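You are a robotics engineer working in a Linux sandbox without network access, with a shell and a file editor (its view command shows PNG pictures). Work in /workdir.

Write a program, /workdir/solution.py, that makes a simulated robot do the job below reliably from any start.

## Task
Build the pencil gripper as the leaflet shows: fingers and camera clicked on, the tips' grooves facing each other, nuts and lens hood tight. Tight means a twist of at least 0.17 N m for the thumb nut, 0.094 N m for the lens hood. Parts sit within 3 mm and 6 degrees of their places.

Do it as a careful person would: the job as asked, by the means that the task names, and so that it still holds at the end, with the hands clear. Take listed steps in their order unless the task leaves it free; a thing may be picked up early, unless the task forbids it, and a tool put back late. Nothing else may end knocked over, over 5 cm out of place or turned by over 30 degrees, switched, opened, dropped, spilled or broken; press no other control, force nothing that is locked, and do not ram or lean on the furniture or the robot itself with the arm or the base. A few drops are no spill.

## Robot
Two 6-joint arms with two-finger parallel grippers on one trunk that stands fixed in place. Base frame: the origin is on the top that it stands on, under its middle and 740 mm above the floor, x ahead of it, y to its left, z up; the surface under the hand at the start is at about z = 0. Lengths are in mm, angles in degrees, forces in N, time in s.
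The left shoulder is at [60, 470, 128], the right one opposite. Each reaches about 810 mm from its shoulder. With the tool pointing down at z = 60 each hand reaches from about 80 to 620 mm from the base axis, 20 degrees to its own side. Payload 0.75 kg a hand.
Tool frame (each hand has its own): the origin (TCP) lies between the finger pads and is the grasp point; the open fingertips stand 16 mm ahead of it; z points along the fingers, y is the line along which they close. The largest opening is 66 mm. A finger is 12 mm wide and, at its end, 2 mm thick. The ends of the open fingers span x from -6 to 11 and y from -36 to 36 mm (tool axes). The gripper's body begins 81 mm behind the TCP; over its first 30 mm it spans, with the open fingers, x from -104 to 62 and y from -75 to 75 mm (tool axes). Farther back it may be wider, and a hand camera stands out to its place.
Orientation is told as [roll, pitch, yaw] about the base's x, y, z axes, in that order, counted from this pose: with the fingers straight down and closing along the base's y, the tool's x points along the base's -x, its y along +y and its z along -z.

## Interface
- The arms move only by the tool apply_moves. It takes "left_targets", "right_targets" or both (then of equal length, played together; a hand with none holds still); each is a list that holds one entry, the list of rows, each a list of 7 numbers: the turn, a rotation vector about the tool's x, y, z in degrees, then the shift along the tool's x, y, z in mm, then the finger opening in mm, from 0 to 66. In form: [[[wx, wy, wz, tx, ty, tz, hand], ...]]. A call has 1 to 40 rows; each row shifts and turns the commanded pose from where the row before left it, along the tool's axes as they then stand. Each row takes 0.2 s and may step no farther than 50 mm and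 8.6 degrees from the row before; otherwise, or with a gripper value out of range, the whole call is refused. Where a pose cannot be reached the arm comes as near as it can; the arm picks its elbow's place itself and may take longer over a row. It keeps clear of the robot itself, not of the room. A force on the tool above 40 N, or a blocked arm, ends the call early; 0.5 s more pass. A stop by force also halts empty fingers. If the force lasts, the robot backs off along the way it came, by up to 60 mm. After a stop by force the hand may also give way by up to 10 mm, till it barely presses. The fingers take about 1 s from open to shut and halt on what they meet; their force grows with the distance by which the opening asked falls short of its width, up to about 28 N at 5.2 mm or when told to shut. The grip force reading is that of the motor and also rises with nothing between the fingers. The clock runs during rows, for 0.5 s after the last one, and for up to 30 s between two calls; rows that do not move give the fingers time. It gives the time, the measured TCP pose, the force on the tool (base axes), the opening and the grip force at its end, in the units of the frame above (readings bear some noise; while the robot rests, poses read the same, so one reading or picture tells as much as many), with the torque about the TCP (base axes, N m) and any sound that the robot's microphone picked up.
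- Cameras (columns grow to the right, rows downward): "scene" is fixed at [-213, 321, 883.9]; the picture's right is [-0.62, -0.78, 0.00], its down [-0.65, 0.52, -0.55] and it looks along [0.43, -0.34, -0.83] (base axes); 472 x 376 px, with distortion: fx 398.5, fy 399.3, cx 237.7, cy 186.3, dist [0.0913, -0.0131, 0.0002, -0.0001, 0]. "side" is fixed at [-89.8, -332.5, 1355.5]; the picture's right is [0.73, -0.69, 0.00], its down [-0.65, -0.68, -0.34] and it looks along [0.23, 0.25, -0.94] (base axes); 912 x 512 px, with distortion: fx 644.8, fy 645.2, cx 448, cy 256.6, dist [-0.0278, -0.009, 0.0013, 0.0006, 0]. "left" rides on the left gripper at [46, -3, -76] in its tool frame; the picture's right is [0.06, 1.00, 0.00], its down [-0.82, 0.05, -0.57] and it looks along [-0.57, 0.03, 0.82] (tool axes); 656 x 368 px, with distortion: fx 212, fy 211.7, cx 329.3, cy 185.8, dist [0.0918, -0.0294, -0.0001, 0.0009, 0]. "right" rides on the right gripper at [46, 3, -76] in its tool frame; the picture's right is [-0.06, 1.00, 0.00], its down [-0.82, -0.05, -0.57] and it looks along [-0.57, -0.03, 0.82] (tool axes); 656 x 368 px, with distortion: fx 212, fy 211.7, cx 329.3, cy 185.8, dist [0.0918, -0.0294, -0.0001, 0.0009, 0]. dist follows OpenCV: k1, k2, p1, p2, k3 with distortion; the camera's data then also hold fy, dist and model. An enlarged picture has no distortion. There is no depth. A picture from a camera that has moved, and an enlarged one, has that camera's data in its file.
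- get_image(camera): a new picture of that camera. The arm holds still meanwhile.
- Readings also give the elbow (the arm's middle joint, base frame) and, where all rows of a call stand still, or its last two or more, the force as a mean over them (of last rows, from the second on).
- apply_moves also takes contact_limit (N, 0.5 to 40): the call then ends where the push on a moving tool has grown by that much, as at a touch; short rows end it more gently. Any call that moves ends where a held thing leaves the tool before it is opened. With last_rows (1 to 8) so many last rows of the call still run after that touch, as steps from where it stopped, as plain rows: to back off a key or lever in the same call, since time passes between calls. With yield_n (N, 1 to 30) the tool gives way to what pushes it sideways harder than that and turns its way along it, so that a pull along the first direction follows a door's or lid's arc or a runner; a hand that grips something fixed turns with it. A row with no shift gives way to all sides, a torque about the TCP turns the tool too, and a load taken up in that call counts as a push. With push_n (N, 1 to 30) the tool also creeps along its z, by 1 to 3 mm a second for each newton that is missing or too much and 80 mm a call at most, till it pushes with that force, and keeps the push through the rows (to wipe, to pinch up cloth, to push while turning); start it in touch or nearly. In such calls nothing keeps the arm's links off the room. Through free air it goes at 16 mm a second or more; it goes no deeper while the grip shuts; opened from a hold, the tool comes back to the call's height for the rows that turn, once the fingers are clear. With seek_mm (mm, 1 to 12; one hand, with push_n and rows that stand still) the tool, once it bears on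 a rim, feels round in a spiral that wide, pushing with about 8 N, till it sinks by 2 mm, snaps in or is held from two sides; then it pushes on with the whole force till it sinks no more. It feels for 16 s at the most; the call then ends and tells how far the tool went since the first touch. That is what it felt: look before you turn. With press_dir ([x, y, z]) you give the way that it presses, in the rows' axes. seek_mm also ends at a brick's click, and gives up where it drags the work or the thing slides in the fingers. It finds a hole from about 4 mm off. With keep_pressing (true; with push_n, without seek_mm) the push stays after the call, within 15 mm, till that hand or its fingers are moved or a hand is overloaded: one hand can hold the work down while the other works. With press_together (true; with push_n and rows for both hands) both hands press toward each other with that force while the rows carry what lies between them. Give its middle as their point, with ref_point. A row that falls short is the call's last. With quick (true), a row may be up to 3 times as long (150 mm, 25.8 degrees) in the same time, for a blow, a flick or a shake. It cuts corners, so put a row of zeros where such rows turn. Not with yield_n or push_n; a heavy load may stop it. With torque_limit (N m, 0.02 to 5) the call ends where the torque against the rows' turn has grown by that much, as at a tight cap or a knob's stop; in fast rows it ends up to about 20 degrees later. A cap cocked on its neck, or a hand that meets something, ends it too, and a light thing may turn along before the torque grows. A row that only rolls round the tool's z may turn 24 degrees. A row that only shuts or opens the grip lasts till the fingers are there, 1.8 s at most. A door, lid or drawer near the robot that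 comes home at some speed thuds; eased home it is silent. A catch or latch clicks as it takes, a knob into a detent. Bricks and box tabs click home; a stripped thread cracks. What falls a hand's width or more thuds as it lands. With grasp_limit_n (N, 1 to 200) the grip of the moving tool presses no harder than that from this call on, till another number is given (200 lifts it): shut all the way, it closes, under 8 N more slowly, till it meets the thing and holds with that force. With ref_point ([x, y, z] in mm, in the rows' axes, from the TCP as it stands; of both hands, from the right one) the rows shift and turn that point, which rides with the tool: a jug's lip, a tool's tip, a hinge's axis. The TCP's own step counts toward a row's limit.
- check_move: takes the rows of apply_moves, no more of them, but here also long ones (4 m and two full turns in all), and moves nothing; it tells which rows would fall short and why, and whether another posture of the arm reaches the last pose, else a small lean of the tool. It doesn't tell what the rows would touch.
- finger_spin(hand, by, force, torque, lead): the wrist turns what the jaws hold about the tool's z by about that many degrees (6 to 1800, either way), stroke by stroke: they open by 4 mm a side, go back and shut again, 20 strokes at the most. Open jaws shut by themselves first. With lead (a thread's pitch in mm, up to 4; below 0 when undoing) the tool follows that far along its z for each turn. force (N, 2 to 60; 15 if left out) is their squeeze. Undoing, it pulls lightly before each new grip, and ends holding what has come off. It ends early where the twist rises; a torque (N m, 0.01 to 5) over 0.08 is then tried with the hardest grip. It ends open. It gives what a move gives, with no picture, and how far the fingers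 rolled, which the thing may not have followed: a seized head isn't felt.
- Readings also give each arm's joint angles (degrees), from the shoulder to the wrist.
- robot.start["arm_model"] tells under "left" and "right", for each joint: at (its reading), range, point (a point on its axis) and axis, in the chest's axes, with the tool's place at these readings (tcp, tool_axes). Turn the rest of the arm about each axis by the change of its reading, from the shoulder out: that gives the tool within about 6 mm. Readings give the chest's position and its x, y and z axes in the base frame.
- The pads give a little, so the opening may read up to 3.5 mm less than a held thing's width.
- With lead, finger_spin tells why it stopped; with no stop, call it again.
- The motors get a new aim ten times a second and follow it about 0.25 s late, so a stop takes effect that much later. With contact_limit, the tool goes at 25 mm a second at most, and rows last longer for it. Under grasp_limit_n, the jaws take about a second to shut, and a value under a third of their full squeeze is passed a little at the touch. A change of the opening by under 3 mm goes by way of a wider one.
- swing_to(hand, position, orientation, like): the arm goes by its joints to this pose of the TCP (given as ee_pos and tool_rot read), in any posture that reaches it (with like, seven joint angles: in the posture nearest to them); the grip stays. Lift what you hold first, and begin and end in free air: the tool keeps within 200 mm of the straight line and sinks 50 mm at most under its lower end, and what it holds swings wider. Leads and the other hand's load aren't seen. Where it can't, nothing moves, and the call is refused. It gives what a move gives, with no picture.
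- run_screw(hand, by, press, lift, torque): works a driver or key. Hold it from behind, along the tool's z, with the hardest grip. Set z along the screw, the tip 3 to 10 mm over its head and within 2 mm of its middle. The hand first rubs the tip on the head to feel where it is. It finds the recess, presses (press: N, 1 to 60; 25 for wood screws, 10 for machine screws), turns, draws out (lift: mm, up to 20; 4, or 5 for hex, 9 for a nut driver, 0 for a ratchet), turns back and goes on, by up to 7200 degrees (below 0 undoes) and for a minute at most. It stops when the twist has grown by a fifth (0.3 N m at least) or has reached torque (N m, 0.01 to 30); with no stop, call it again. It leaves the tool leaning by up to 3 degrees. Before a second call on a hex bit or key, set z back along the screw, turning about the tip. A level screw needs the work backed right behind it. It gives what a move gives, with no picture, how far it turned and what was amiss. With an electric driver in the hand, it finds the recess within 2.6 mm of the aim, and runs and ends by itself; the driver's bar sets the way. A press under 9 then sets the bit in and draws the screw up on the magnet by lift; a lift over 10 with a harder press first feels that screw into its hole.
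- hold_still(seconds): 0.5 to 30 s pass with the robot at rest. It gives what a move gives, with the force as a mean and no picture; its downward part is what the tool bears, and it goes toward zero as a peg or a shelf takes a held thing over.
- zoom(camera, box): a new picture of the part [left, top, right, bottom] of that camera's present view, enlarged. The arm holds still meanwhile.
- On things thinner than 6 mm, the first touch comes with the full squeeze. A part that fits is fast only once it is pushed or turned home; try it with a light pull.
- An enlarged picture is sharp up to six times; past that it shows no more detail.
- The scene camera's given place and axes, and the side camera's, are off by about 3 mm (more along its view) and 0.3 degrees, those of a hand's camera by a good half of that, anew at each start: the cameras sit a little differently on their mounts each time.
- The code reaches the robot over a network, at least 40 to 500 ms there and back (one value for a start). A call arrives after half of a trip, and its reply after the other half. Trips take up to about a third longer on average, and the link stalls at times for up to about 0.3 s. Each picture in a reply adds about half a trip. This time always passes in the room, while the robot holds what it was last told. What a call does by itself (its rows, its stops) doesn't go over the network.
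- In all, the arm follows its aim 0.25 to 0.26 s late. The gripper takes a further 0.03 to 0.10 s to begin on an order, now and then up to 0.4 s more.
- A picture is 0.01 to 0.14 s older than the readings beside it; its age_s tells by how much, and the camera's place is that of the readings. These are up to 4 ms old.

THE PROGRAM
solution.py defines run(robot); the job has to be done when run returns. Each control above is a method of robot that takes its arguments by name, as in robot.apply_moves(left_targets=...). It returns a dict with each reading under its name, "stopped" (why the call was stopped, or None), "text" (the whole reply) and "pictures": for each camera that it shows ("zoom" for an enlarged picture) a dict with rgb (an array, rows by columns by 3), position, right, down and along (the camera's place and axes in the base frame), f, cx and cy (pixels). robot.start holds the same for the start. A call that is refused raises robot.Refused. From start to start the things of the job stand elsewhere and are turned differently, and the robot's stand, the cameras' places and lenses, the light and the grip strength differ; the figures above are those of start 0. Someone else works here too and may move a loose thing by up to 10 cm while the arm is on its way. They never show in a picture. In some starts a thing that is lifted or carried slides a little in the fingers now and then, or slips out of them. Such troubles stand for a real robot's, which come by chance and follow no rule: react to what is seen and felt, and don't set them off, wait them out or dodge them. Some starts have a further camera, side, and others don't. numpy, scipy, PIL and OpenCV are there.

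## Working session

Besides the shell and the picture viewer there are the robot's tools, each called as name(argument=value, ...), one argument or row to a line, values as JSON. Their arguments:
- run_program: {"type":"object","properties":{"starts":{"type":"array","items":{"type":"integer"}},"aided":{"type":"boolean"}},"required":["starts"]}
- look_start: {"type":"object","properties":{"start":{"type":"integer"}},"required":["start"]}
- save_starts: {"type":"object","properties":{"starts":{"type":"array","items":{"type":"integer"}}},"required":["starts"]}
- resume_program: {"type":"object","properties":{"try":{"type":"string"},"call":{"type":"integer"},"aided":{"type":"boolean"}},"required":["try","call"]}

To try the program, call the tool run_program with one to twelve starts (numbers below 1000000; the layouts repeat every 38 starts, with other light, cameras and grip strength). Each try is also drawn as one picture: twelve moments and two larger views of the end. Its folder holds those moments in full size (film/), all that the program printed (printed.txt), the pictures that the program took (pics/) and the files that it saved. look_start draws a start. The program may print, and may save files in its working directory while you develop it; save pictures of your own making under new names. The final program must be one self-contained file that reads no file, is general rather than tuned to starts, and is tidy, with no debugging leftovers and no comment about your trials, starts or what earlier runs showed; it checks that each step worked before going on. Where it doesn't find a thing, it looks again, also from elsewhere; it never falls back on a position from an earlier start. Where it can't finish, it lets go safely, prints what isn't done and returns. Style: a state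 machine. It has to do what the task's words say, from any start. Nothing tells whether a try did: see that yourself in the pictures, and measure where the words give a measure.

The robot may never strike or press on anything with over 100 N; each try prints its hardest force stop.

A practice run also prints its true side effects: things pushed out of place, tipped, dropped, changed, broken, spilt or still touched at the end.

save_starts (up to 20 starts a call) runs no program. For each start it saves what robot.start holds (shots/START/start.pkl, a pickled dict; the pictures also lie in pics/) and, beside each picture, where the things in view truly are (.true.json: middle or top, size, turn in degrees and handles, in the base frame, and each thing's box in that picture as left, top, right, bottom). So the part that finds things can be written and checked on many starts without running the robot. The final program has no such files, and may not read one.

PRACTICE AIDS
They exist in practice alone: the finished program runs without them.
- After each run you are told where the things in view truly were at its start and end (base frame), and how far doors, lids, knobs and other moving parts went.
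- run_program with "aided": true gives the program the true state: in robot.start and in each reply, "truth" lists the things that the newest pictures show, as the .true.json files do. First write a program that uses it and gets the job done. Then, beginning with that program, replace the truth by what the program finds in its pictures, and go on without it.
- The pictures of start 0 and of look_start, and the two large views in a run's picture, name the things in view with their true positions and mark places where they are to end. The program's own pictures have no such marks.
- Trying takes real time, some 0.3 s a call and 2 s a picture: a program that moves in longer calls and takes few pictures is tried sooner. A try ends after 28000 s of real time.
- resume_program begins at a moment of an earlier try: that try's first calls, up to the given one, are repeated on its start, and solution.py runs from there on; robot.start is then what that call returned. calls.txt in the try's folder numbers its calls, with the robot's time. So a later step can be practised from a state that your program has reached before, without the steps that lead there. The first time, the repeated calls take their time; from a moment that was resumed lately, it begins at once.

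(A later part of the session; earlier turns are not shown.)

```bash
cd /workdir; cat > /tmp/summ.py <<'E'
import json,glob,pickle,os
import numpy as np
for s in range(40):
    things={}
    cams=[]
    for f in sorted(glob.glob(f'shots/{s}/pics/*.true.json')):
        cams.append(os.path.basename(f)[4:-10])
        for t in json.load(open(f))['things']:
            things[(t['name'],tuple(t['centre']))]=t
    st=pickle.load(open(f'shots/{s}/start.pkl','rb'))
    print(s,cams,len(things),st['left_ee_pos'],st['right_ee_pos'],st['pictures']['scene']['position'],st['pictures']['scene']['rgb'].shape,st['pictures']['scene']['f'],st['pictures']['left']['rgb'].shape,st['pictures']['left']['f'], st['arm_model']['left']['point'][1])
    if s<6:
        for k,t in sorted(things.items()):
            print('   ',{a:b for a,b in t.items() if a!='box'})
E
python3 /tmp/summ.py
```

```text
0 ['left', 'right', 'scene', 'side'] 16 [288.8, 30.4, 250.4] [298.8, -190.2, 252.4] [-213.   321.   883.9] (376, 472, 3) 398.5 (368, 656, 3) 212.0 [60.0, 470.0, 0.0]
    {'name': 'ball bearing', 'centre': [177.0, -109.0, 5.0], 'size': [16.0, 15.0, 9.0], 'yaw': -13.0, 'tilt': 0, 'foot_top_z': [0.0, 9.0]}
    {'name': 'camera post', 'centre': [168.0, -257.0, 25.0], 'size': [19.0, 19.0, 49.0], 'yaw': 127.0, 'tilt': 0, 'foot_top_z': [0.0, 49.0]}
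    {'name': 'driver board', 'centre': [349.0, 167.0, 18.0], 'size': [6.0, 36.0, 26.0], 'yaw': -83.0, 'tilt': 0, 'foot_top_z': [5.0, 31.0]}
    {'name': 'gripper finger', 'centre': [232.0, -352.0, 26.0], 'size': [19.0, 35.0, 52.0], 'yaw': -75.0, 'tilt': 0, 'foot_top_z': [0.0, 52.0]}
    {'name': 'gripper motor', 'centre': [488.0, 218.0, 28.0], 'size': [30.0, 30.0, 56.0], 'yaw': -159.0, 'tilt': 0, 'foot_top_z': [0.0, 56.0]}
    {'name': 'grooved tip', 'centre': [129.0, -355.0, 15.0], 'size': [15.0, 19.0, 30.0], 'yaw': 74.0, 'tilt': 0, 'foot_top_z': [0.0, 30.0]}
    {'name': 'grooved tip', 'centre': [193.0, -179.0, 15.0], 'size': [15.0, 19.0, 30.0], 'yaw': -21.0, 'tilt': 0, 'foot_top_z': [0.0, 30.0]}
    {'name': 'jaw guide', 'centre': [217.0, 238.0, 8.0], 'size': [110.0, 56.0, 16.0], 'yaw': -84.0, 'tilt': 0, 'foot_top_z': [0.0, 16.0]}
    {'name': 'light ring', 'centre': [151.0, 64.0, 4.0], 'size': [110.0, 56.0, 8.0], 'yaw': 135.0, 'tilt': 0, 'foot_top_z': [0.0, 8.0]}
    {'name': 'motor shell', 'centre': [91.0, 262.0, 12.0], 'size': [110.0, 56.0, 24.0], 'yaw': -96.0, 'tilt': 0, 'foot_top_z': [0.0, 24.0]}
    {'name': 'pinion', 'centre': [288.0, 73.0, 5.0], 'size': [27.0, 27.0, 10.0], 'yaw': 64.0, 'tilt': 0, 'foot_top_z': [0.0, 10.0]}
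    {'name': 'slotted cover', 'centre': [320.0, 274.0, 15.0], 'size': [110.0, 56.0, 6.0], 'yaw': -117.0, 'tilt': 0, 'foot_top_z': [12.0, 18.0]}
    {'name': 'thumb nut', 'centre': [329.0, -391.0, 12.0], 'size': [24.0, 23.0, 24.0], 'yaw': -73.0, 'tilt': 0, 'foot_top_z': [0.0, 24.0]}
    {'name': 'thumb nut', 'centre': [371.0, 85.0, 12.0], 'size': [24.0, 23.0, 24.0], 'yaw': 35.0, 'tilt': 0, 'foot_top_z': [0.0, 24.0]}
    {'name': 'toothed jaw', 'centre': [247.0, -176.0, 17.0], 'size': [64.0, 13.0, 34.0], 'yaw': -59.0, 'tilt': 0, 'foot_top_z': [0.0, 34.0]}
    {'name': 'toothed jaw', 'centre': [255.0, -281.0, 17.0], 'size': [64.0, 13.0, 34.0], 'yaw': 113.0, 'tilt': 0, 'foot_top_z': [0.0, 34.0]}
1 ['left', 'right', 'scene', 'side'] 16 [276.2, 89.0, 282.3] [315.1, -161.3, 251.4] [-313.4 -436.5  713.4] (376, 472, 3) 348.6 (368, 656, 3) 212.0 [60.0, 470.0, 0.0]
    {'name': 'ball bearing', 'centre': [157.0, -151.0, 5.0], 'size': [16.0, 15.0, 9.0], 'yaw': 178.0, 'tilt': 0, 'foot_top_z': [0.0, 9.0]}
    {'name': 'camera post', 'centre': [207.0, -34.0, 25.0], 'size': [19.0, 19.0, 49.0], 'yaw': -97.0, 'tilt': 0, 'foot_top_z': [0.0, 49.0]}
    {'name': 'driver board', 'centre': [392.0, 264.0, 18.0], 'size': [6.0, 36.0, 26.0], 'yaw': -84.0, 'tilt': 0, 'foot_top_z': [5.0, 31.0]}
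    {'name': 'gripper finger', 'centre': [474.0, -274.0, 26.0], 'size': [19.0, 35.0, 52.0], 'yaw': -138.0, 'tilt': 0, 'foot_top_z': [0.0, 52.0]}
    {'name': 'gripper motor', 'centre': [371.0, -40.0, 28.0], 'size': [30.0, 30.0, 56.0], 'yaw': -112.0, 'tilt': 0, 'foot_top_z': [0.0, 56.0]}
    {'name': 'grooved tip', 'centre': [225.0, 98.0, 15.0], 'size': [15.0, 19.0, 30.0], 'yaw': -119.0, 'tilt': 0, 'foot_top_z': [0.0, 30.0]}
    {'name': 'grooved tip', 'centre': [563.0, -60.0, 15.0], 'size': [15.0, 19.0, 30.0], 'yaw': 139.0, 'tilt': 0, 'foot_top_z': [0.0, 30.0]}
    {'name': 'jaw guide', 'centre': [216.0, 333.0, 8.0], 'size': [110.0, 56.0, 16.0], 'yaw': -36.0, 'tilt': 0, 'foot_top_z': [0.0, 16.0]}
    {'name': 'light ring', 'centre': [274.0, 216.0, 4.0], 'size': [110.0, 56.0, 8.0], 'yaw': -164.0, 'tilt': 0, 'foot_top_z': [0.0, 8.0]}
    {'name': 'motor shell', 'centre': [142.0, 93.0, 12.0], 'size': [110.0, 56.0, 24.0], 'yaw': 125.0, 'tilt': 0, 'foot_top_z': [0.0, 24.0]}
    {'name': 'pinion', 'centre': [455.0, 222.0, 5.0], 'size': [27.0, 27.0, 10.0], 'yaw': -174.0, 'tilt': 0, 'foot_top_z': [0.0, 10.0]}
    {'name': 'slotted cover', 'centre': [449.0, 432.0, 15.0], 'size': [110.0, 56.0, 6.0], 'yaw': -119.0, 'tilt': 0, 'foot_top_z': [12.0, 18.0]}
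    {'name': 'thumb nut', 'centre': [117.0, -145.0, 12.0], 'size': [24.0, 23.0, 24.0], 'yaw': -51.0, 'tilt': 0, 'foot_top_z': [0.0, 24.0]}
    {'name': 'thumb nut', 'centre': [303.0, -29.0, 12.0], 'size': [24.0, 23.0, 24.0], 'yaw': 10.0, 'tilt': 0, 'foot_top_z': [0.0, 24.0]}
    {'name': 'toothed jaw', 'centre': [379.0, -229.0, 17.0], 'size': [64.0, 13.0, 34.0], 'yaw': 162.0, 'tilt': 0, 'foot_top_z': [0.0, 34.0]}
    {'name': 'toothed jaw', 'centre': [425.0, -322.0, 17.0], 'size': [64.0, 13.0, 34.0], 'yaw': 0.0, 'tilt': 0, 'foot_top_z': [0.0, 34.0]}
2 ['left', 'right', 'scene', 'side'] 16 [289.7, 22.1, 250.5] [303.3, -182.9, 252.4] [ 561.3  436.6 1011.7] (376, 472, 3) 386.7 (368, 656, 3) 212.0 [60.0, 470.0, 0.0]
    {'name': 'ball bearing', 'centre': [220.0, 39.0, 5.0], 'size': [16.0, 15.0, 9.0], 'yaw': 40.0, 'tilt': 0, 'foot_top_z': [0.0, 9.0]}
    {'name': 'camera post', 'centre': [377.0, -287.0, 25.0], 'size': [19.0, 19.0, 49.0], 'yaw': -46.0, 'tilt': 0, 'foot_top_z': [0.0, 49.0]}
    {'name': 'driver board', 'centre': [466.0, 185.0, 18.0], 'size': [6.0, 36.0, 26.0], 'yaw': -79.0, 'tilt': 0, 'foot_top_z': [5.0, 31.0]}
    {'name': 'gripper finger', 'centre': [424.0, -190.0, 26.0], 'size': [19.0, 35.0, 52.0], 'yaw': -144.0, 'tilt': 0, 'foot_top_z': [0.0, 52.0]}
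    {'name': 'gripper motor', 'centre': [455.0, -32.0, 28.0], 'size': [30.0, 30.0, 56.0], 'yaw': -49.0, 'tilt': 0, 'foot_top_z': [0.0, 56.0]}
    {'name': 'grooved tip', 'centre': [318.0, -320.0, 15.0], 'size': [15.0, 19.0, 30.0], 'yaw': -1.0, 'tilt': 0, 'foot_top_z': [0.0, 30.0]}
    {'name': 'grooved tip', 'centre': [455.0, -251.0, 15.0], 'size': [15.0, 19.0, 30.0], 'yaw': 37.0, 'tilt': 0, 'foot_top_z': [0.0, 30.0]}
    {'name': 'jaw guide', 'centre': [91.0, 291.0, 8.0], 'size': [110.0, 56.0, 16.0], 'yaw': 93.0, 'tilt': 0, 'foot_top_z': [0.0, 16.0]}
    {'name': 'light ring', 'centre': [138.0, 130.0, 4.0], 'size': [110.0, 56.0, 8.0], 'yaw': -159.0, 'tilt': 0, 'foot_top_z': [0.0, 8.0]}
    {'name': 'motor shell', 'centre': [202.0, -69.0, 12.0], 'size': [110.0, 56.0, 24.0], 'yaw': -122.0, 'tilt': 0, 'foot_top_z': [0.0, 24.0]}
    {'name': 'pinion', 'centre': [435.0, 34.0, 5.0], 'size': [27.0, 27.0, 10.0], 'yaw': 74.0, 'tilt': 0, 'foot_top_z': [0.0, 10.0]}
    {'name': 'slotted cover', 'centre': [327.0, 304.0, 15.0], 'size': [110.0, 56.0, 6.0], 'yaw': -108.0, 'tilt': 0, 'foot_top_z': [12.0, 18.0]}
    {'name': 'thumb nut', 'centre': [367.0, -155.0, 12.0], 'size': [24.0, 23.0, 24.0], 'yaw': 42.0, 'tilt': 0, 'foot_top_z': [0.0, 24.0]}
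    {'name': 'thumb nut', 'centre': [536.0, -363.0, 12.0], 'size': [24.0, 23.0, 24.0], 'yaw': 56.0, 'tilt': 0, 'foot_top_z': [0.0, 24.0]}
    {'name': 'toothed jaw', 'centre': [207.0, -295.0, 17.0], 'size': [64.0, 13.0, 34.0], 'yaw': 164.0, 'tilt': 0, 'foot_top_z': [0.0, 34.0]}
    {'name': 'toothed jaw', 'centre': [348.0, -219.0, 17.0], 'size': [64.0, 13.0, 34.0], 'yaw': -179.0, 'tilt': 0, 'foot_top_z': [0.0, 34.0]}
3 ['left', 'right', 'scene', 'side'] 16 [279.6, 77.5, 293.0] [323.1, -144.7, 251.3] [ 334.7 -846.2  688.5] (376, 472, 3) 402.5 (368, 656, 3) 212.0 [60.0, 470.0, 0.0]
    {'name': 'ball bearing', 'centre': [137.0, -357.0, 5.0], 'size': [16.0, 15.0, 9.0], 'yaw': -49.0, 'tilt': 0, 'foot_top_z': [0.0, 9.0]}
    {'name': 'camera post', 'centre': [279.0, 50.0, 25.0], 'size': [19.0, 19.0, 49.0], 'yaw': -2.0, 'tilt': 0, 'foot_top_z': [0.0, 49.0]}
    {'name': 'driver board', 'centre': [490.0, 48.0, 18.0], 'size': [6.0, 36.0, 26.0], 'yaw': -100.0, 'tilt': 0, 'foot_top_z': [5.0, 31.0]}
    {'name': 'gripper finger', 'centre': [113.0, -45.0, 26.0], 'size': [19.0, 35.0, 52.0], 'yaw': -163.0, 'tilt': 0, 'foot_top_z': [0.0, 52.0]}
    {'name': 'gripper motor', 'centre': [449.0, -210.0, 28.0], 'size': [30.0, 30.0, 56.0], 'yaw': -180.0, 'tilt': 0, 'foot_top_z': [0.0, 56.0]}
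    {'name': 'grooved tip', 'centre': [287.0, -324.0, 15.0], 'size': [15.0, 19.0, 30.0], 'yaw': 118.0, 'tilt': 0, 'foot_top_z': [0.0, 30.0]}
    {'name': 'grooved tip', 'centre': [335.0, -165.0, 15.0], 'size': [15.0, 19.0, 30.0], 'yaw': -136.0, 'tilt': 0, 'foot_top_z': [0.0, 30.0]}
    {'name': 'jaw guide', 'centre': [166.0, 211.0, 8.0], 'size': [110.0, 56.0, 16.0], 'yaw': -14.0, 'tilt': 0, 'foot_top_z': [0.0, 16.0]}
    {'name': 'light ring', 'centre': [192.0, 40.0, 4.0], 'size': [110.0, 56.0, 8.0], 'yaw': -96.0, 'tilt': 0, 'foot_top_z': [0.0, 8.0]}
    {'name': 'motor shell', 'centre': [344.0, 103.0, 12.0], 'size': [110.0, 56.0, 24.0], 'yaw': -102.0, 'tilt': 0, 'foot_top_z': [0.0, 24.0]}
    {'name': 'pinion', 'centre': [383.0, -217.0, 5.0], 'size': [27.0, 27.0, 10.0], 'yaw': 95.0, 'tilt': 0, 'foot_top_z': [0.0, 10.0]}
    {'name': 'slotted cover', 'centre': [374.0, 258.0, 15.0], 'size': [110.0, 56.0, 6.0], 'yaw': -94.0, 'tilt': 0, 'foot_top_z': [12.0, 18.0]}
    {'name': 'thumb nut', 'centre': [236.0, -268.0, 12.0], 'size': [24.0, 23.0, 24.0], 'yaw': 24.0, 'tilt': 0, 'foot_top_z': [0.0, 24.0]}
    {'name': 'thumb nut', 'centre': [533.0, -312.0, 12.0], 'size': [24.0, 23.0, 24.0], 'yaw': 2.0, 'tilt': 0, 'foot_top_z': [0.0, 24.0]}
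    {'name': 'toothed jaw', 'centre': [397.0, -446.0, 17.0], 'size': [64.0, 13.0, 34.0], 'yaw': 76.0, 'tilt': 0, 'foot_top_z': [0.0, 34.0]}
    {'name': 'toothed jaw', 'centre': [451.0, -31.0, 17.0], 'size': [64.0, 13.0, 34.0], 'yaw': -91.0, 'tilt': 0, 'foot_top_z': [0.0, 34.0]}
4 ['left', 'right', 'scene', 'side'] 16 [341.6, 95.2, 251.0] [315.8, -161.1, 251.0] [ 478.7 -950.4  921.2] (376, 472, 3) 497.9 (368, 656, 3) 212.0 [60.0, 470.0, 0.0]
    {'name': 'ball bearing', 'centre': [409.0, 52.0, 5.0], 'size': [16.0, 15.0, 9.0], 'yaw': 114.0, 'tilt': 0, 'foot_top_z': [0.0, 9.0]}
    {'name': 'camera post', 'centre': [462.0, -152.0, 25.0], 'size': [19.0, 19.0, 49.0], 'yaw': 61.0, 'tilt': 0, 'foot_top_z': [0.0, 49.0]}
    {'name': 'driver board', 'centre': [423.0, 131.0, 18.0], 'size': [6.0, 36.0, 26.0], 'yaw': -114.0, 'tilt': 0, 'foot_top_z': [5.0, 31.0]}
    {'name': 'gripper finger', 'centre': [103.0, 76.0, 26.0], 'size': [19.0, 35.0, 52.0], 'yaw': 179.0, 'tilt': 0, 'foot_top_z': [0.0, 52.0]}
    {'name': 'gripper motor', 'centre': [227.0, -81.0, 28.0], 'size': [30.0, 30.0, 56.0], 'yaw': -69.0, 'tilt': 0, 'foot_top_z': [0.0, 56.0]}
    {'name': 'grooved tip', 'centre': [359.0, 14.0, 15.0], 'size': [15.0, 19.0, 30.0], 'yaw': 115.0, 'tilt': 0, 'foot_top_z': [0.0, 30.0]}
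    {'name': 'grooved tip', 'centre': [408.0, -278.0, 15.0], 'size': [15.0, 19.0, 30.0], 'yaw': -146.0, 'tilt': 0, 'foot_top_z': [0.0, 30.0]}
    {'name': 'jaw guide', 'centre': [481.0, 369.0, 8.0], 'size': [110.0, 56.0, 16.0], 'yaw': 30.0, 'tilt': 0, 'foot_top_z': [0.0, 16.0]}
    {'name': 'light ring', 'centre': [17.0, 316.0, 4.0], 'size': [110.0, 56.0, 8.0], 'yaw': -73.0, 'tilt': 0, 'foot_top_z': [0.0, 8.0]}
    {'name': 'motor shell', 'centre': [330.0, -88.0, 12.0], 'size': [110.0, 56.0, 24.0], 'yaw': -11.0, 'tilt': 0, 'foot_top_z': [0.0, 24.0]}
    {'name': 'pinion', 'centre': [236.0, -165.0, 5.0], 'size': [27.0, 27.0, 10.0], 'yaw': -122.0, 'tilt': 0, 'foot_top_z': [0.0, 10.0]}
    {'name': 'slotted cover', 'centre': [291.0, 304.0, 15.0], 'size': [110.0, 56.0, 6.0], 'yaw': -64.0, 'tilt': 0, 'foot_top_z': [12.0, 18.0]}
    {'name': 'thumb nut', 'centre': [183.0, 98.0, 12.0], 'size': [24.0, 23.0, 24.0], 'yaw': -172.0, 'tilt': 0, 'foot_top_z': [0.0, 24.0]}
    {'name': 'thumb nut', 'centre': [307.0, 172.0, 12.0], 'size': [24.0, 23.0, 24.0], 'yaw': 69.0, 'tilt': 0, 'foot_top_z': [0.0, 24.0]}
    {'name': 'toothed jaw', 'centre': [340.0, -168.0, 17.0], 'size': [64.0, 13.0, 34.0], 'yaw': 1.0, 'tilt': 0, 'foot_top_z': [0.0, 34.0]}
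    {'name': 'toothed jaw', 'centre': [442.0, -80.0, 17.0], 'size': [64.0, 13.0, 34.0], 'yaw': 91.0, 'tilt': 0, 'foot_top_z': [0.0, 34.0]}
5 ['left', 'right', 'scene', 'side'] 16 [367.7, 353.7, 252.9] [284.0, -59.4, 272.1] [ 625.7 -486.   827.9] (376, 472, 3) 343.4 (368, 656, 3) 212.0 [60.0, 470.0, 0.0]
    {'name': 'ball bearing', 'centre': [181.0, 102.0, 5.0], 'size': [16.0, 15.0, 9.0], 'yaw': 150.0, 'tilt': 0, 'foot_top_z': [0.0, 9.0]}
    {'name': 'camera post', 'centre': [483.0, -31.0, 25.0], 'size': [19.0, 19.0, 49.0], 'yaw': 53.0, 'tilt': 0, 'foot_top_z': [0.0, 49.0]}
    {'name': 'driver board', 'centre': [473.0, 198.0, 18.0], 'size': [6.0, 36.0, 26.0], 'yaw': -90.0, 'tilt': 0, 'foot_top_z': [5.0, 31.0]}
    {'name': 'gripper finger', 'centre': [212.0, 10.0, 26.0], 'size': [19.0, 35.0, 52.0], 'yaw': -175.0, 'tilt': 0, 'foot_top_z': [0.0, 52.0]}
    {'name': 'gripper motor', 'centre': [194.0, 344.0, 28.0], 'size': [30.0, 30.0, 56.0], 'yaw': 122.0, 'tilt': 0, 'foot_top_z': [0.0, 56.0]}
    {'name': 'grooved tip', 'centre': [178.0, -81.0, 15.0], 'size': [15.0, 19.0, 30.0], 'yaw': -24.0, 'tilt': 0, 'foot_top_z': [0.0, 30.0]}
    {'name': 'grooved tip', 'centre': [367.0, -14.0, 15.0], 'size': [15.0, 19.0, 30.0], 'yaw': -151.0, 'tilt': 0, 'foot_top_z': [0.0, 30.0]}
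    {'name': 'jaw guide', 'centre': [71.0, 294.0, 8.0], 'size': [110.0, 56.0, 16.0], 'yaw': -46.0, 'tilt': 0, 'foot_top_z': [0.0, 16.0]}
    {'name': 'light ring', 'centre': [212.0, 226.0, 4.0], 'size': [110.0, 56.0, 8.0], 'yaw': 101.0, 'tilt': 0, 'foot_top_z': [0.0, 8.0]}
    {'name': 'motor shell', 'centre': [305.0, 281.0, 12.0], 'size': [110.0, 56.0, 24.0], 'yaw': -96.0, 'tilt': 0, 'foot_top_z': [0.0, 24.0]}
    {'name': 'pinion', 'centre': [392.0, -102.0, 5.0], 'size': [27.0, 27.0, 10.0], 'yaw': -102.0, 'tilt': 0, 'foot_top_z': [0.0, 10.0]}
    {'name': 'slotted cover', 'centre': [300.0, 420.0, 15.0], 'size': [110.0, 56.0, 6.0], 'yaw': -108.0, 'tilt': 0, 'foot_top_z': [12.0, 18.0]}
    {'name': 'thumb nut', 'centre': [135.0, -126.0, 12.0], 'size': [24.0, 23.0, 24.0], 'yaw': 104.0, 'tilt': 0, 'foot_top_z': [0.0, 24.0]}
    {'name': 'thumb nut', 'centre': [270.0, -169.0, 12.0], 'size': [24.0, 23.0, 24.0], 'yaw': 121.0, 'tilt': 0, 'foot_top_z': [0.0, 24.0]}
    {'name': 'toothed jaw', 'centre': [309.0, -113.0, 17.0], 'size': [64.0, 13.0, 34.0], 'yaw': 174.0, 'tilt': 0, 'foot_top_z': [0.0, 34.0]}
    {'name': 'toothed jaw', 'centre': [359.0, -197.0, 17.0], 'size': [64.0, 13.0, 34.0], 'yaw': 171.0, 'tilt': 0, 'foot_top_z': [0.0, 34.0]}
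6 ['left', 'right', 'scene', 'side'] 16 [344.8, 82.7, 250.7] [310.1, -172.0, 252.2] [-410.6 -538.3  659. ] (376, 472, 3) 380.6 (368, 656, 3) 212.0 [60.0, 470.0, 0.0]
7 ['left', 'right', 'scene', 'side'] 16 [288.4, 36.4, 250.3] [341.0, -242.7, 252.9] [ 359.6 -150.5 1485. ] (376, 472, 3) 470.3 (368, 656, 3) 212.0 [60.0, 470.0, 0.0]
8 ['left', 'right', 'scene', 'side'] 16 [349.0, 231.4, 252.1] [278.7, -81.1, 278.6] [ 673.7 -489.9  911.9] (376, 472, 3) 309.4 (368, 656, 3) 212.0 [60.0, 470.0, 0.0]
9 ['left', 'right', 'scene', 'side'] 16 [343.6, 87.8, 251.4] [299.2, -189.8, 302.0] [-452.  -727.6  959.4] (376, 472, 3) 497.9 (368, 656, 3) 212.0 [60.0, 470.0, 0.0]
10 ['left', 'right', 'scene', 'side'] 16 [300.4, 469.7, 321.7] [284.3, -307.2, 326.3] [-253.6 -640.1 1298.5] (376, 472, 3) 495.0 (368, 656, 3) 212.0 [60.0, 470.0, 0.0]
11 ['left', 'right', 'scene', 'side'] 16 [325.2, 141.6, 251.2] [321.8, -150.3, 289.6] [  70.5 -564.4  860.5] (376, 472, 3) 390.5 (368, 656, 3) 212.0 [60.0, 470.0, 0.0]
12 ['left', 'right', 'scene', 'side'] 16 [332.1, 122.6, 252.0] [325.4, -140.8, 282.4] [ 528.2 -806.4 1195.5] (376, 472, 3) 491.2 (368, 656, 3) 212.0 [60.0, 470.0, 0.0]
13 ['left', 'right', 'scene', 'side'] 16 [287.7, 40.3, 273.7] [295.9, -195.3, 280.1] [ 604.1 -606.6  720.8] (376, 472, 3) 359.1 (368, 656, 3) 212.0 [60.0, 470.0, 0.0]
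14 ['left', 'right', 'scene', 'side'] 16 [345.2, 81.2, 251.0] [317.2, -157.4, 251.8] [-285.1 -489.7  775. ] (376, 472, 3) 408.7 (368, 656, 3) 212.0 [60.0, 470.0, 0.0]
15 ['left', 'right', 'scene', 'side'] 16 [332.1, 306.4, 311.0] [289.0, -22.7, 250.5] [ 660.1 -537.2  827.6] (376, 472, 3) 322.6 (368, 656, 3) 212.0 [60.0, 470.0, 0.0]
16 ['left', 'right', 'scene', 'side'] 16 [396.8, 470.4, 308.8] [271.3, -228.3, 312.9] [ 381.9 -815.4  745.8] (376, 472, 3) 362.7 (368, 656, 3) 212.0 [60.0, 470.0, 0.0]
17 ['left', 'right', 'scene', 'side'] 16 [269.9, 106.4, 291.0] [330.1, -129.4, 251.0] [-490.4 -802.7  915.2] (376, 472, 3) 494.4 (368, 656, 3) 212.0 [60.0, 470.0, 0.0]
18 ['left', 'right', 'scene', 'side'] 16 [352.3, 51.8, 242.3] [376.8, -323.4, 252.6] [-342.4 -496.   807.6] (376, 472, 3) 393.6 (368, 656, 3) 212.0 [60.0, 470.0, 0.0]
19 ['left', 'right', 'scene', 'side'] 16 [349.1, 231.4, 252.4] [341.2, -94.4, 250.3] [ 626.5 -597.4  867.5] (376, 472, 3) 377.8 (368, 656, 3) 212.0 [60.0, 470.0, 0.0]
20 ['left', 'right', 'scene', 'side'] 16 [300.1, 469.7, 317.6] [274.8, -418.5, 320.2] [-134.9 -509.   963.3] (376, 472, 3) 430.1 (368, 656, 3) 212.0 [60.0, 470.0, 0.0]
21 ['left', 'right', 'scene', 'side'] 16 [350.0, 60.0, 249.6] [303.9, -182.3, 252.2] [ 650.8 -785.1 1153.5] (376, 472, 3) 464.3 (368, 656, 3) 212.0 [60.0, 470.0, 0.0]
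22 ['left', 'right', 'scene', 'side'] 16 [339.9, 375.3, 306.5] [300.8, -469.8, 326.1] [-195.8 -493.3  929.5] (376, 472, 3) 396.9 (368, 656, 3) 212.0 [60.0, 470.0, 0.0]
23 ['left', 'right', 'scene', 'side'] 16 [328.1, 133.8, 278.0] [305.5, -180.2, 252.0] [  514.3 -1100.7  1349.6] (376, 472, 3) 497.9 (368, 656, 3) 212.0 [60.0, 470.0, 0.0]
24 ['left', 'right', 'scene', 'side'] 16 [396.8, 470.5, 290.0] [321.9, -267.7, 294.3] [-250.3 -294.3  919.6] (376, 472, 3) 328.5 (368, 656, 3) 212.0 [60.0, 470.0, 0.0]
25 ['left', 'right', 'scene', 'side'] 16 [306.4, 179.4, 252.0] [343.7, -87.3, 250.3] [602.6 510.4 887.7] (376, 472, 3) 348.3 (368, 656, 3) 212.0 [60.0, 470.0, 0.0]
26 ['left', 'right', 'scene', 'side'] 16 [289.8, 18.4, 249.9] [321.6, -268.2, 252.9] [616.7 450.2 859. ] (376, 472, 3) 363.3 (368, 656, 3) 212.0 [60.0, 470.0, 0.0]
27 ['left', 'right', 'scene', 'side'] 16 [307.1, 176.8, 273.0] [336.0, -112.4, 250.9] [ -42.6 -369.9  963.2] (376, 472, 3) 415.7 (368, 656, 3) 212.0 [60.0, 470.0, 0.0]
28 ['left', 'right', 'scene', 'side'] 16 [327.5, 345.9, 294.7] [350.6, -53.5, 250.1] [-303.5  503.1  735.9] (376, 472, 3) 482.3 (368, 656, 3) 212.0 [60.0, 470.0, 0.0]
29 ['left', 'right', 'scene', 'side'] 16 [290.3, 17.0, 249.4] [393.7, -337.1, 252.3] [ -201.3 -1137.3  1380. ] (376, 472, 3) 497.9 (368, 656, 3) 212.0 [60.0, 470.0, 0.0]
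30 ['left', 'right', 'scene', 'side'] 16 [351.0, 50.9, 249.6] [331.7, -255.6, 252.4] [  276.1 -1106.9   820. ] (376, 472, 3) 497.9 (368, 656, 3) 212.0 [60.0, 470.0, 0.0]
31 ['left', 'right', 'scene', 'side'] 16 [358.7, 267.6, 252.4] [346.1, -77.5, 250.1] [-261.  -542.6  788.6] (376, 472, 3) 394.4 (368, 656, 3) 212.0 [60.0, 470.0, 0.0]
32 ['left', 'right', 'scene', 'side'] 16 [346.0, 76.7, 250.5] [339.1, -245.5, 252.4] [ 583.5 -733.1  669.3] (376, 472, 3) 415.9 (368, 656, 3) 212.0 [60.0, 470.0, 0.0]
33 ['left', 'right', 'scene', 'side'] 16 [343.7, 239.1, 252.2] [300.7, -469.8, 325.9] [-312.5 -472.2  865.3] (376, 472, 3) 420.6 (368, 656, 3) 212.0 [60.0, 470.0, 0.0]
34 ['left', 'right', 'scene', 'side'] 16 [316.6, 159.7, 252.2] [275.1, -90.3, 294.5] [ 329.2 -683.5  808. ] (376, 472, 3) 377.8 (368, 656, 3) 212.0 [60.0, 470.0, 0.0]
35 ['left', 'right', 'scene', 'side'] 16 [332.8, 122.2, 251.5] [293.0, -200.0, 282.3] [-89.5 481.1 901.1] (376, 472, 3) 379.5 (368, 656, 3) 212.0 [60.0, 470.0, 0.0]
36 ['left', 'right', 'scene', 'side'] 16 [325.2, 140.8, 251.4] [332.8, -121.3, 251.2] [-144.   377.2  908.1] (376, 472, 3) 362.7 (368, 656, 3) 212.0 [60.0, 470.0, 0.0]
37 ['left', 'right', 'scene', 'side'] 16 [348.3, 67.5, 250.5] [295.1, -196.4, 308.8] [ 303.5 -821.6  726.6] (376, 472, 3) 371.1 (368, 656, 3) 212.0 [60.0, 470.0, 0.0]
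38 ['left', 'right', 'scene', 'side'] 16 [347.1, 72.8, 250.2] [395.2, -290.6, 251.5] [-254.7  434.4  780.1] (376, 472, 3) 384.2 (368, 656, 3) 212.0 [60.0, 470.0, 0.0]
39 ['left', 'right', 'scene', 'side'] 16 [265.0, 119.0, 300.8] [322.0, -147.2, 251.7] [-179.9 -600.9 1189.3] (376, 472, 3) 497.9 (368, 656, 3) 212.0 [60.0, 470.0, 0.0]
```

```bash
cd /workdir; cat > solution.py <<'E'
import numpy as np
from PIL import Image
def run(robot):
    def z(cam,box,name):
        r=robot.zoom(camera=cam,box=box)
        p=r['pictures']['zoom']
        print(name,p['rgb'].shape,{k:v for k,v in p.items() if k!='rgb'}, r['t'])
        Image.fromarray(p['rgb']).save(name+'.png')
    print(dir(robot))
    robot.apply_moves(left_targets=[[[0,0,0,15,30,0,66]]*8],right_targets=[[[0,0,0,10,-20,0,66]]*8])
    r=robot.get_image(camera='side'); print(r['text']); print(r.keys())
    r=robot.get_image(camera='scene')
    z('side',[470,40,720,290],'a')
    z('scene',[50,0,250,170],'b')
    for i in range(3):
        for j in range(3):
            z('side',[480+i*70,50+j*70,480+i*70+100,50+j*70+100],f'c{i}{j}')
E
```

```text
(no output)
```

run_program(
  starts=[0],
  aided=true,
)

```text
start 0: the program crashed; ended at 3 s after 4 calls; force stops 0; side effects: none; picture: runs/003_start0/film.png
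truly, at the start (base frame, mm): gripper motor middle [488.0, 218.0, 28.0], turned -159.0 degrees; driver board middle [349.0, 167.0, 18.0], turned -83.0 degrees; light ring middle [151.0, 64.0, 4.0], turned 135.0 degrees; motor shell middle [91.0, 262.0, 12.0], turned -96.0 degrees; jaw guide middle [217.0, 238.0, 8.0], turned -84.0 degrees; pinion middle [288.0, 73.0, 5.0], turned 64.0 degrees; slotted cover middle [320.0, 274.0, 15.0], turned -117.0 degrees; ball bearing middle [177.0, -109.0, 5.0], turned -13.0 degrees; toothed jaw middle [255.0, -281.0, 17.0], turned 113.0 degrees; grooved tip middle [129.0, -355.0, 15.0], turned 74.0 degrees; toothed jaw middle [247.0, -176.0, 17.0], turned -59.0 degrees; grooved tip middle [193.0, -179.0, 15.0], turned -21.0 degrees; camera post middle [168.0, -257.0, 25.0], turned 127.0 degrees; thumb nut middle [371.0, 85.0, 12.0], turned 35.0 degrees; gripper finger middle [232.0, -352.0, 26.0], turned -75.0 degrees; thumb nut middle [329.0, -391.0, 12.0], turned -73.0 degrees
truly, at the end (base frame, mm): gripper motor middle [488.0, 218.0, 28.0], turned -159.0 degrees; driver board middle [349.0, 167.0, 18.0], turned -83.0 degrees; light ring middle [151.0, 64.0, 4.0], turned 135.0 degrees; motor shell middle [91.0, 262.0, 12.0], turned -96.0 degrees; jaw guide middle [217.0, 238.0, 8.0], turned -84.0 degrees; pinion middle [288.0, 73.0, 5.0], turned 64.0 degrees; slotted cover middle [320.0, 274.0, 15.0], turned -117.0 degrees; ball bearing middle [177.0, -109.0, 5.0], turned -13.0 degrees; toothed jaw middle [255.0, -281.0, 17.0], turned 113.0 degrees; grooved tip middle [129.0, -355.0, 15.0], turned 74.0 degrees; toothed jaw middle [247.0, -176.0, 17.0], turned -59.0 degrees; grooved tip middle [193.0, -179.0, 15.0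], turned -21.0 degrees; camera post middle [168.0, -257.0, 25.0], turned 127.0 degrees; thumb nut middle [371.0, 85.0, 12.0], turned 35.0 degrees; gripper finger middle [232.0, -352.0, 26.0], turned -75.0 degrees; thumb nut middle [329.0, -391.0, 12.0], turned -73.0 degrees
['Refused', '__class__', '__delattr__', '__dict__', '__dir__', '__doc__', '__eq__', '__firstlineno__', '__format__', '__ge__', '__getattr__', '__getattribute__', '__getstate__', '__gt__', '__hash__', '__init__', '__init_subclass__', '__le__', '__lt__', '__module__', '__ne__', '__new__', '__reduce__', '__reduce_ex__', '__repr__', '__setattr__', '__sizeof__', '__static_attributes__', '__str__', '__subclasshook__', '__weakref__', '_answer', '_n', 'start']
taken
dict_keys(['stopped', 'text', 'taken', 'truth', 'pictures'])
Traceback (most recent call last):
  File "solution.py", line 13, in run
    z('side',[470,40,720,290],'a')
    ~^^^^^^^^^^^^^^^^^^^^^^^^^^^^^
  File "solution.py", line 7, in z
    print(name,p['rgb'].shape,{k:v for k,v in p.items() if k!='rgb'}, r['t'])
                                                                      ~^^^^^
KeyError: 't'
```

```bash
cd /workdir; sed -i "s/, r\['t'\])/)/" solution.py; ls runs/*; cat runs/003_start0/calls.txt
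```

```text
calls.txt
film
film.png
pics
printed.txt
solution.py
1 2.6 s apply_moves
2 2.7 s get_image
3 3.0 s get_image
4 3.2 s zoom
```

run_program(
  starts=[0],
  aided=true,
)

```text
start 0: the program ran to its end; ended at 8 s after 14 calls; force stops 0; side effects: none; picture: runs/004_start0/film.png
truly, at the start (base frame, mm): gripper motor middle [488.0, 218.0, 28.0], turned -159.0 degrees; driver board middle [349.0, 167.0, 18.0], turned -83.0 degrees; light ring middle [151.0, 64.0, 4.0], turned 135.0 degrees; motor shell middle [91.0, 262.0, 12.0], turned -96.0 degrees; jaw guide middle [217.0, 238.0, 8.0], turned -84.0 degrees; pinion middle [288.0, 73.0, 5.0], turned 64.0 degrees; slotted cover middle [320.0, 274.0, 15.0], turned -117.0 degrees; ball bearing middle [177.0, -109.0, 5.0], turned -13.0 degrees; toothed jaw middle [255.0, -281.0, 17.0], turned 113.0 degrees; grooved tip middle [129.0, -355.0, 15.0], turned 74.0 degrees; toothed jaw middle [247.0, -176.0, 17.0], turned -59.0 degrees; grooved tip middle [193.0, -179.0, 15.0], turned -21.0 degrees; camera post middle [168.0, -257.0, 25.0], turned 127.0 degrees; thumb nut middle [371.0, 85.0, 12.0], turned 35.0 degrees; gripper finger middle [232.0, -352.0, 26.0], turned -75.0 degrees; thumb nut middle [329.0, -391.0, 12.0], turned -73.0 degrees
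truly, at the end (base frame, mm): gripper motor middle [488.0, 218.0, 28.0], turned -159.0 degrees; driver board middle [349.0, 167.0, 18.0], turned -83.0 degrees; light ring middle [151.0, 64.0, 4.0], turned 135.0 degrees; motor shell middle [91.0, 262.0, 12.0], turned -96.0 degrees; jaw guide middle [217.0, 238.0, 8.0], turned -84.0 degrees; pinion middle [288.0, 73.0, 5.0], turned 64.0 degrees; slotted cover middle [320.0, 274.0, 15.0], turned -117.0 degrees; ball bearing middle [177.0, -109.0, 5.0], turned -13.0 degrees; toothed jaw middle [255.0, -281.0, 17.0], turned 113.0 degrees; grooved tip middle [129.0, -355.0, 15.0], turned 74.0 degrees; toothed jaw middle [247.0, -176.0, 17.0], turned -59.0 degrees; grooved tip middle [193.0, -179.0, 15.0], turned -21.0 degrees; camera post middle [168.0, -257.0, 25.0], turned 127.0 degrees; thumb nut middle [371.0, 85.0, 12.0], turned 35.0 degrees; gripper finger middle [232.0, -352.0, 26.0], turned -75.0 degrees; thumb nut middle [329.0, -391.0, 12.0], turned -73.0 degrees
6, 472, 3) {'position': array([-213. ,  321. ,  883.9]), 'right': array([-0.6209, -0.7839,  0.    ]), 'down': array([-0.6531,  0.5172, -0.5532]), 'along': array([ 0.4336, -0.3434, -0.8331]), 'f': 900.1, 'cx': 430.0, 'cy': 412.3, 'age_s': 0.02}
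c00 (514, 912, 3) {'position': array([ -89.8, -332.5, 1355.5]), 'right': array([ 0.726 , -0.6877,  0.    ]), 'down': array([-0.647, -0.683, -0.339]), 'along': array([ 0.2331,  0.2461, -0.9408]), 'f': 3280.4, 'cx': 37.2, 'cy': 1056.3, 'age_s': 0.029}
c01 (514, 912, 3) {'position': array([ -89.8, -332.5, 1355.5]), 'right': array([ 0.726 , -0.6877,  0.    ]), 'down': array([-0.647, -0.683, -0.339]), 'along': array([ 0.2331,  0.2461, -0.9408]), 'f': 3299.7, 'cx': 35.3, 'cy': 701.0, 'age_s': 0.026}
c02 (514, 912, 3) {'position': array([ -89.8, -332.5, 1355.5]), 'right': array([ 0.726 , -0.6877,  0.    ]), 'down': array([-0.647, -0.683, -0.339]), 'along': array([ 0.2331,  0.2461, -0.9408]), 'f': 3310.9, 'cx': 34.3, 'cy': 342.3, 'age_s': 0.024}
c10 (514, 912, 3) {'position': array([ -89.8, -332.5, 1355.5]), 'right': array([ 0.726 , -0.6877,  0.    ]), 'down': array([-0.647, -0.683, -0.339]), 'along': array([ 0.2331,  0.2461, -0.9408]), 'f': 3272.2, 'cx': -319.1, 'cy': 1055.4, 'age_s': 0.034}
c11 (514, 912, 3) {'position': array([ -89.8, -332.5, 1355.5]), 'right': array([ 0.726 , -0.6877,  0.    ]), 'down': array([-0.647, -0.683, -0.339]), 'along': array([ 0.2331,  0.2461, -0.9408]), 'f': 3291.5, 'cx': -322.3, 'cy': 700.5, 'age_s': 0.021}
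c12 (514, 912, 3) {'position': array([ -89.8, -332.5, 1355.5]), 'right': array([ 0.726 , -0.6877,  0.    ]), 'down': array([-0.647, -0.683, -0.339]), 'along': array([ 0.2331,  0.2461, -0.9408]), 'f': 3305.3, 'cx': -324.8, 'cy': 342.5, 'age_s': 0.035}
c20 (514, 912, 3) {'position': array([ -89.8, -332.5, 1355.5]), 'right': array([ 0.726 , -0.6877,  0.    ]), 'down': array([-0.647, -0.683, -0.339]), 'along': array([ 0.2331,  0.2461, -0.9408]), 'f': 3258.6, 'cx': -673.3, 'cy': 1054.0, 'age_s': 0.022}
c21 (514, 912, 3) {'position': array([ -89.8, -332.5, 1355.5]), 'right': array([ 0.726 , -0.6877,  0.    ]), 'down': array([-0.647, -0.683, -0.339]), 'along': array([ 0.2331,  0.2461, -0.9408]), 'f': 3280.4, 'cx': -679.0, 'cy': 700.3, 'age_s': 0.039}
c22 (514, 912, 3) {'position': array([ -89.8, -332.5, 1355.5]), 'right': array([ 0.726 , -0.6877,  0.    ]), 'down': array([-0.647, -0.683, -0.339]), 'along': array([ 0.2331,  0.2461, -0.9408]), 'f': 3296.9, 'cx': -683.4, 'cy': 343.0, 'age_s': 0.023}
```

```bash
cd /workdir; ls runs/004_start0 runs/004_start0/pics; ls
```

```text
runs/004_start0:
a.png
b.png
c00.png
c01.png
c02.png
c10.png
c11.png
c12.png
c20.png
c21.png
c22.png
calls.txt
film
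film.png
pics
printed.txt
solution.py

runs/004_start0/pics:
000_left.json
000_left.png
000_right.json
000_right.png
000_scene.json
000_scene.png
000_side.json
000_side.png
002_side.json
002_side.png
003_scene.json
003_scene.png
004_zoom.json
004_zoom.png
005_zoom.json
005_zoom.png
006_zoom.json
006_zoom.png
007_zoom.json
007_zoom.png
008_zoom.json
008_zoom.png
009_zoom.json
009_zoom.png
010_zoom.json
010_zoom.png
011_zoom.json
011_zoom.png
012_zoom.json
012_zoom.png
013_zoom.json
013_zoom.png
014_zoom.json
014_zoom.png
pics
runs
shots
solution.py
start0
```

View /workdir/runs/004_start0/a.png

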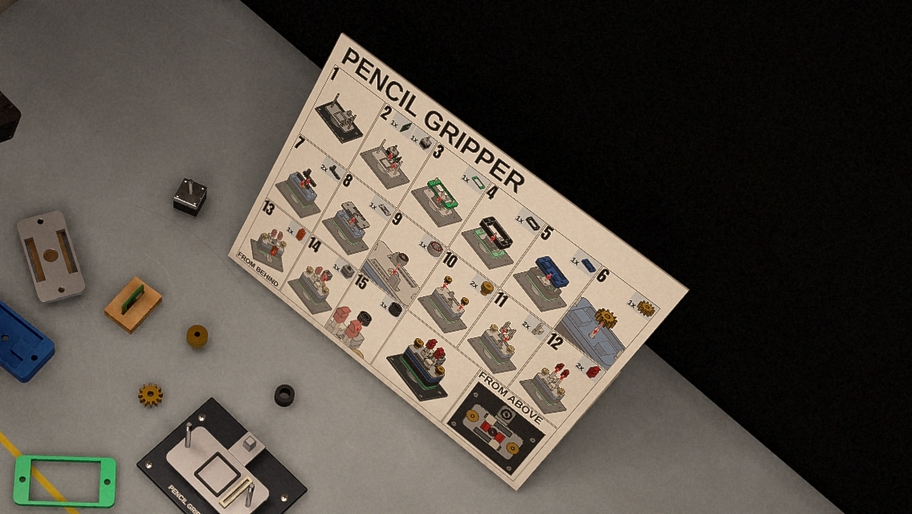

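View /workdir/runs/004_start0/c11.png

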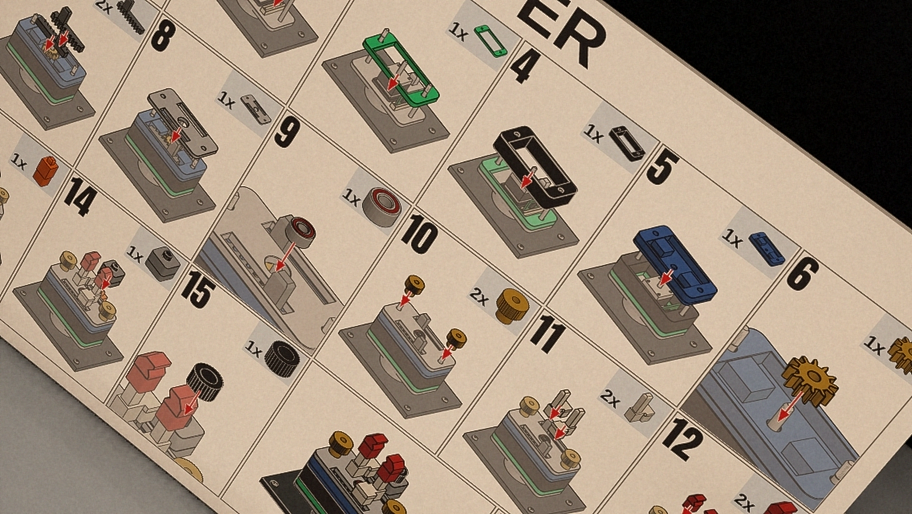

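View /workdir/runs/004_start0/film.png

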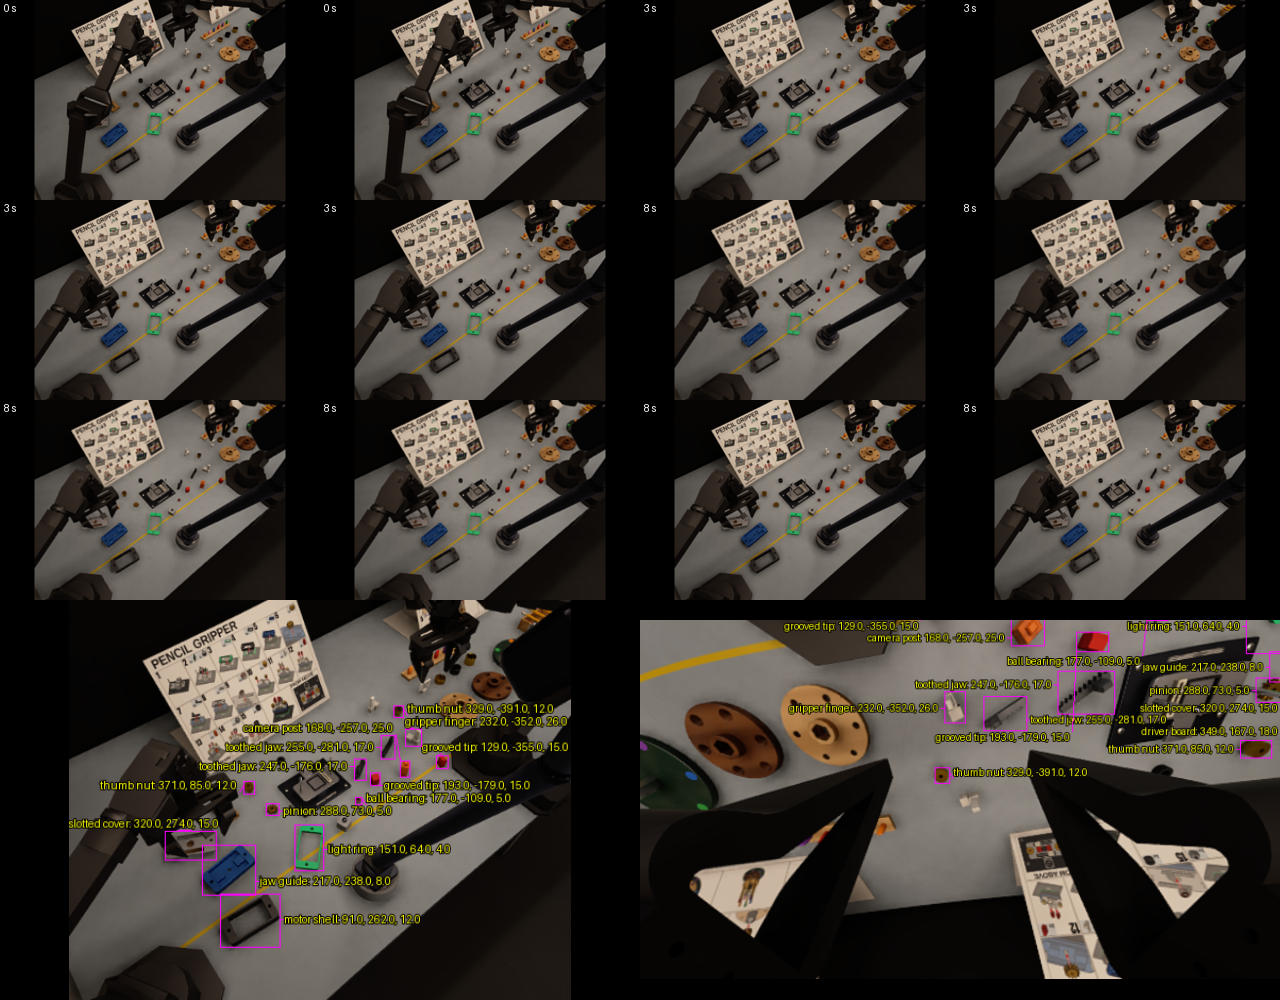

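```bash
cd /workdir; mkdir -p dev; cat > dev/u.py <<'E'
import json, numpy as np, cv2
from PIL import Image
def loadpic(path):
    path=path[:-4] if path.endswith('.png') else path
    p=json.load(open(path+'.json'))
    for k in ('position','right','down','along','dist'):
        if k in p: p[k]=np.array(p[k],float)
    p['rgb']=np.array(Image.open(path+'.png').convert('RGB'))
    return p
def ray(p,u,v):
    x=np.array([[[u,v]]],float)
    K=np.array([[p['f'],0,p['cx']],[0,p.get('fy',p['f']),p['cy']],[0,0,1]])
    n=cv2.undistortPoints(x,K,p.get('dist',np.zeros(5)))[0,0]
    d=p['right']*n[0]+p['down']*n[1]+p['along']
    return d/np.linalg.norm(d)
def onz(p,u,v,z=0):
    d=ray(p,u,v); return p['position']+d*(z-p['position'][2])/d[2]
def tri(obs):
    A=np.zeros((3,3));b=np.zeros(3)
    for p,u,v in obs:
        d=ray(p,u,v);M=np.eye(3)-np.outer(d,d);A+=M;b+=M@p['position']
    return np.linalg.solve(A,b)
E
cd dev; python3 -c "
from u import *
a=loadpic('../runs/004_start0/pics/004_zoom');b=loadpic('../runs/004_start0/pics/005_zoom')
print(onz(a,229,257),onz(a,517,490))
for n,(u,v) in dict(c1=(210,397),c2=(137,466),c3=(307,491)).items(): print(n,onz(a,u,v,5))
"
```

```text
[468.65164657 130.76547255   0.        ] [ 496.60278502 -285.53680302    0.        ]
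c1 [329.34326688  19.66505108   5.        ]
c2 [215.35297438  16.3784924    5.        ]
c3 [ 329.03461046 -130.59205406    5.        ]
```

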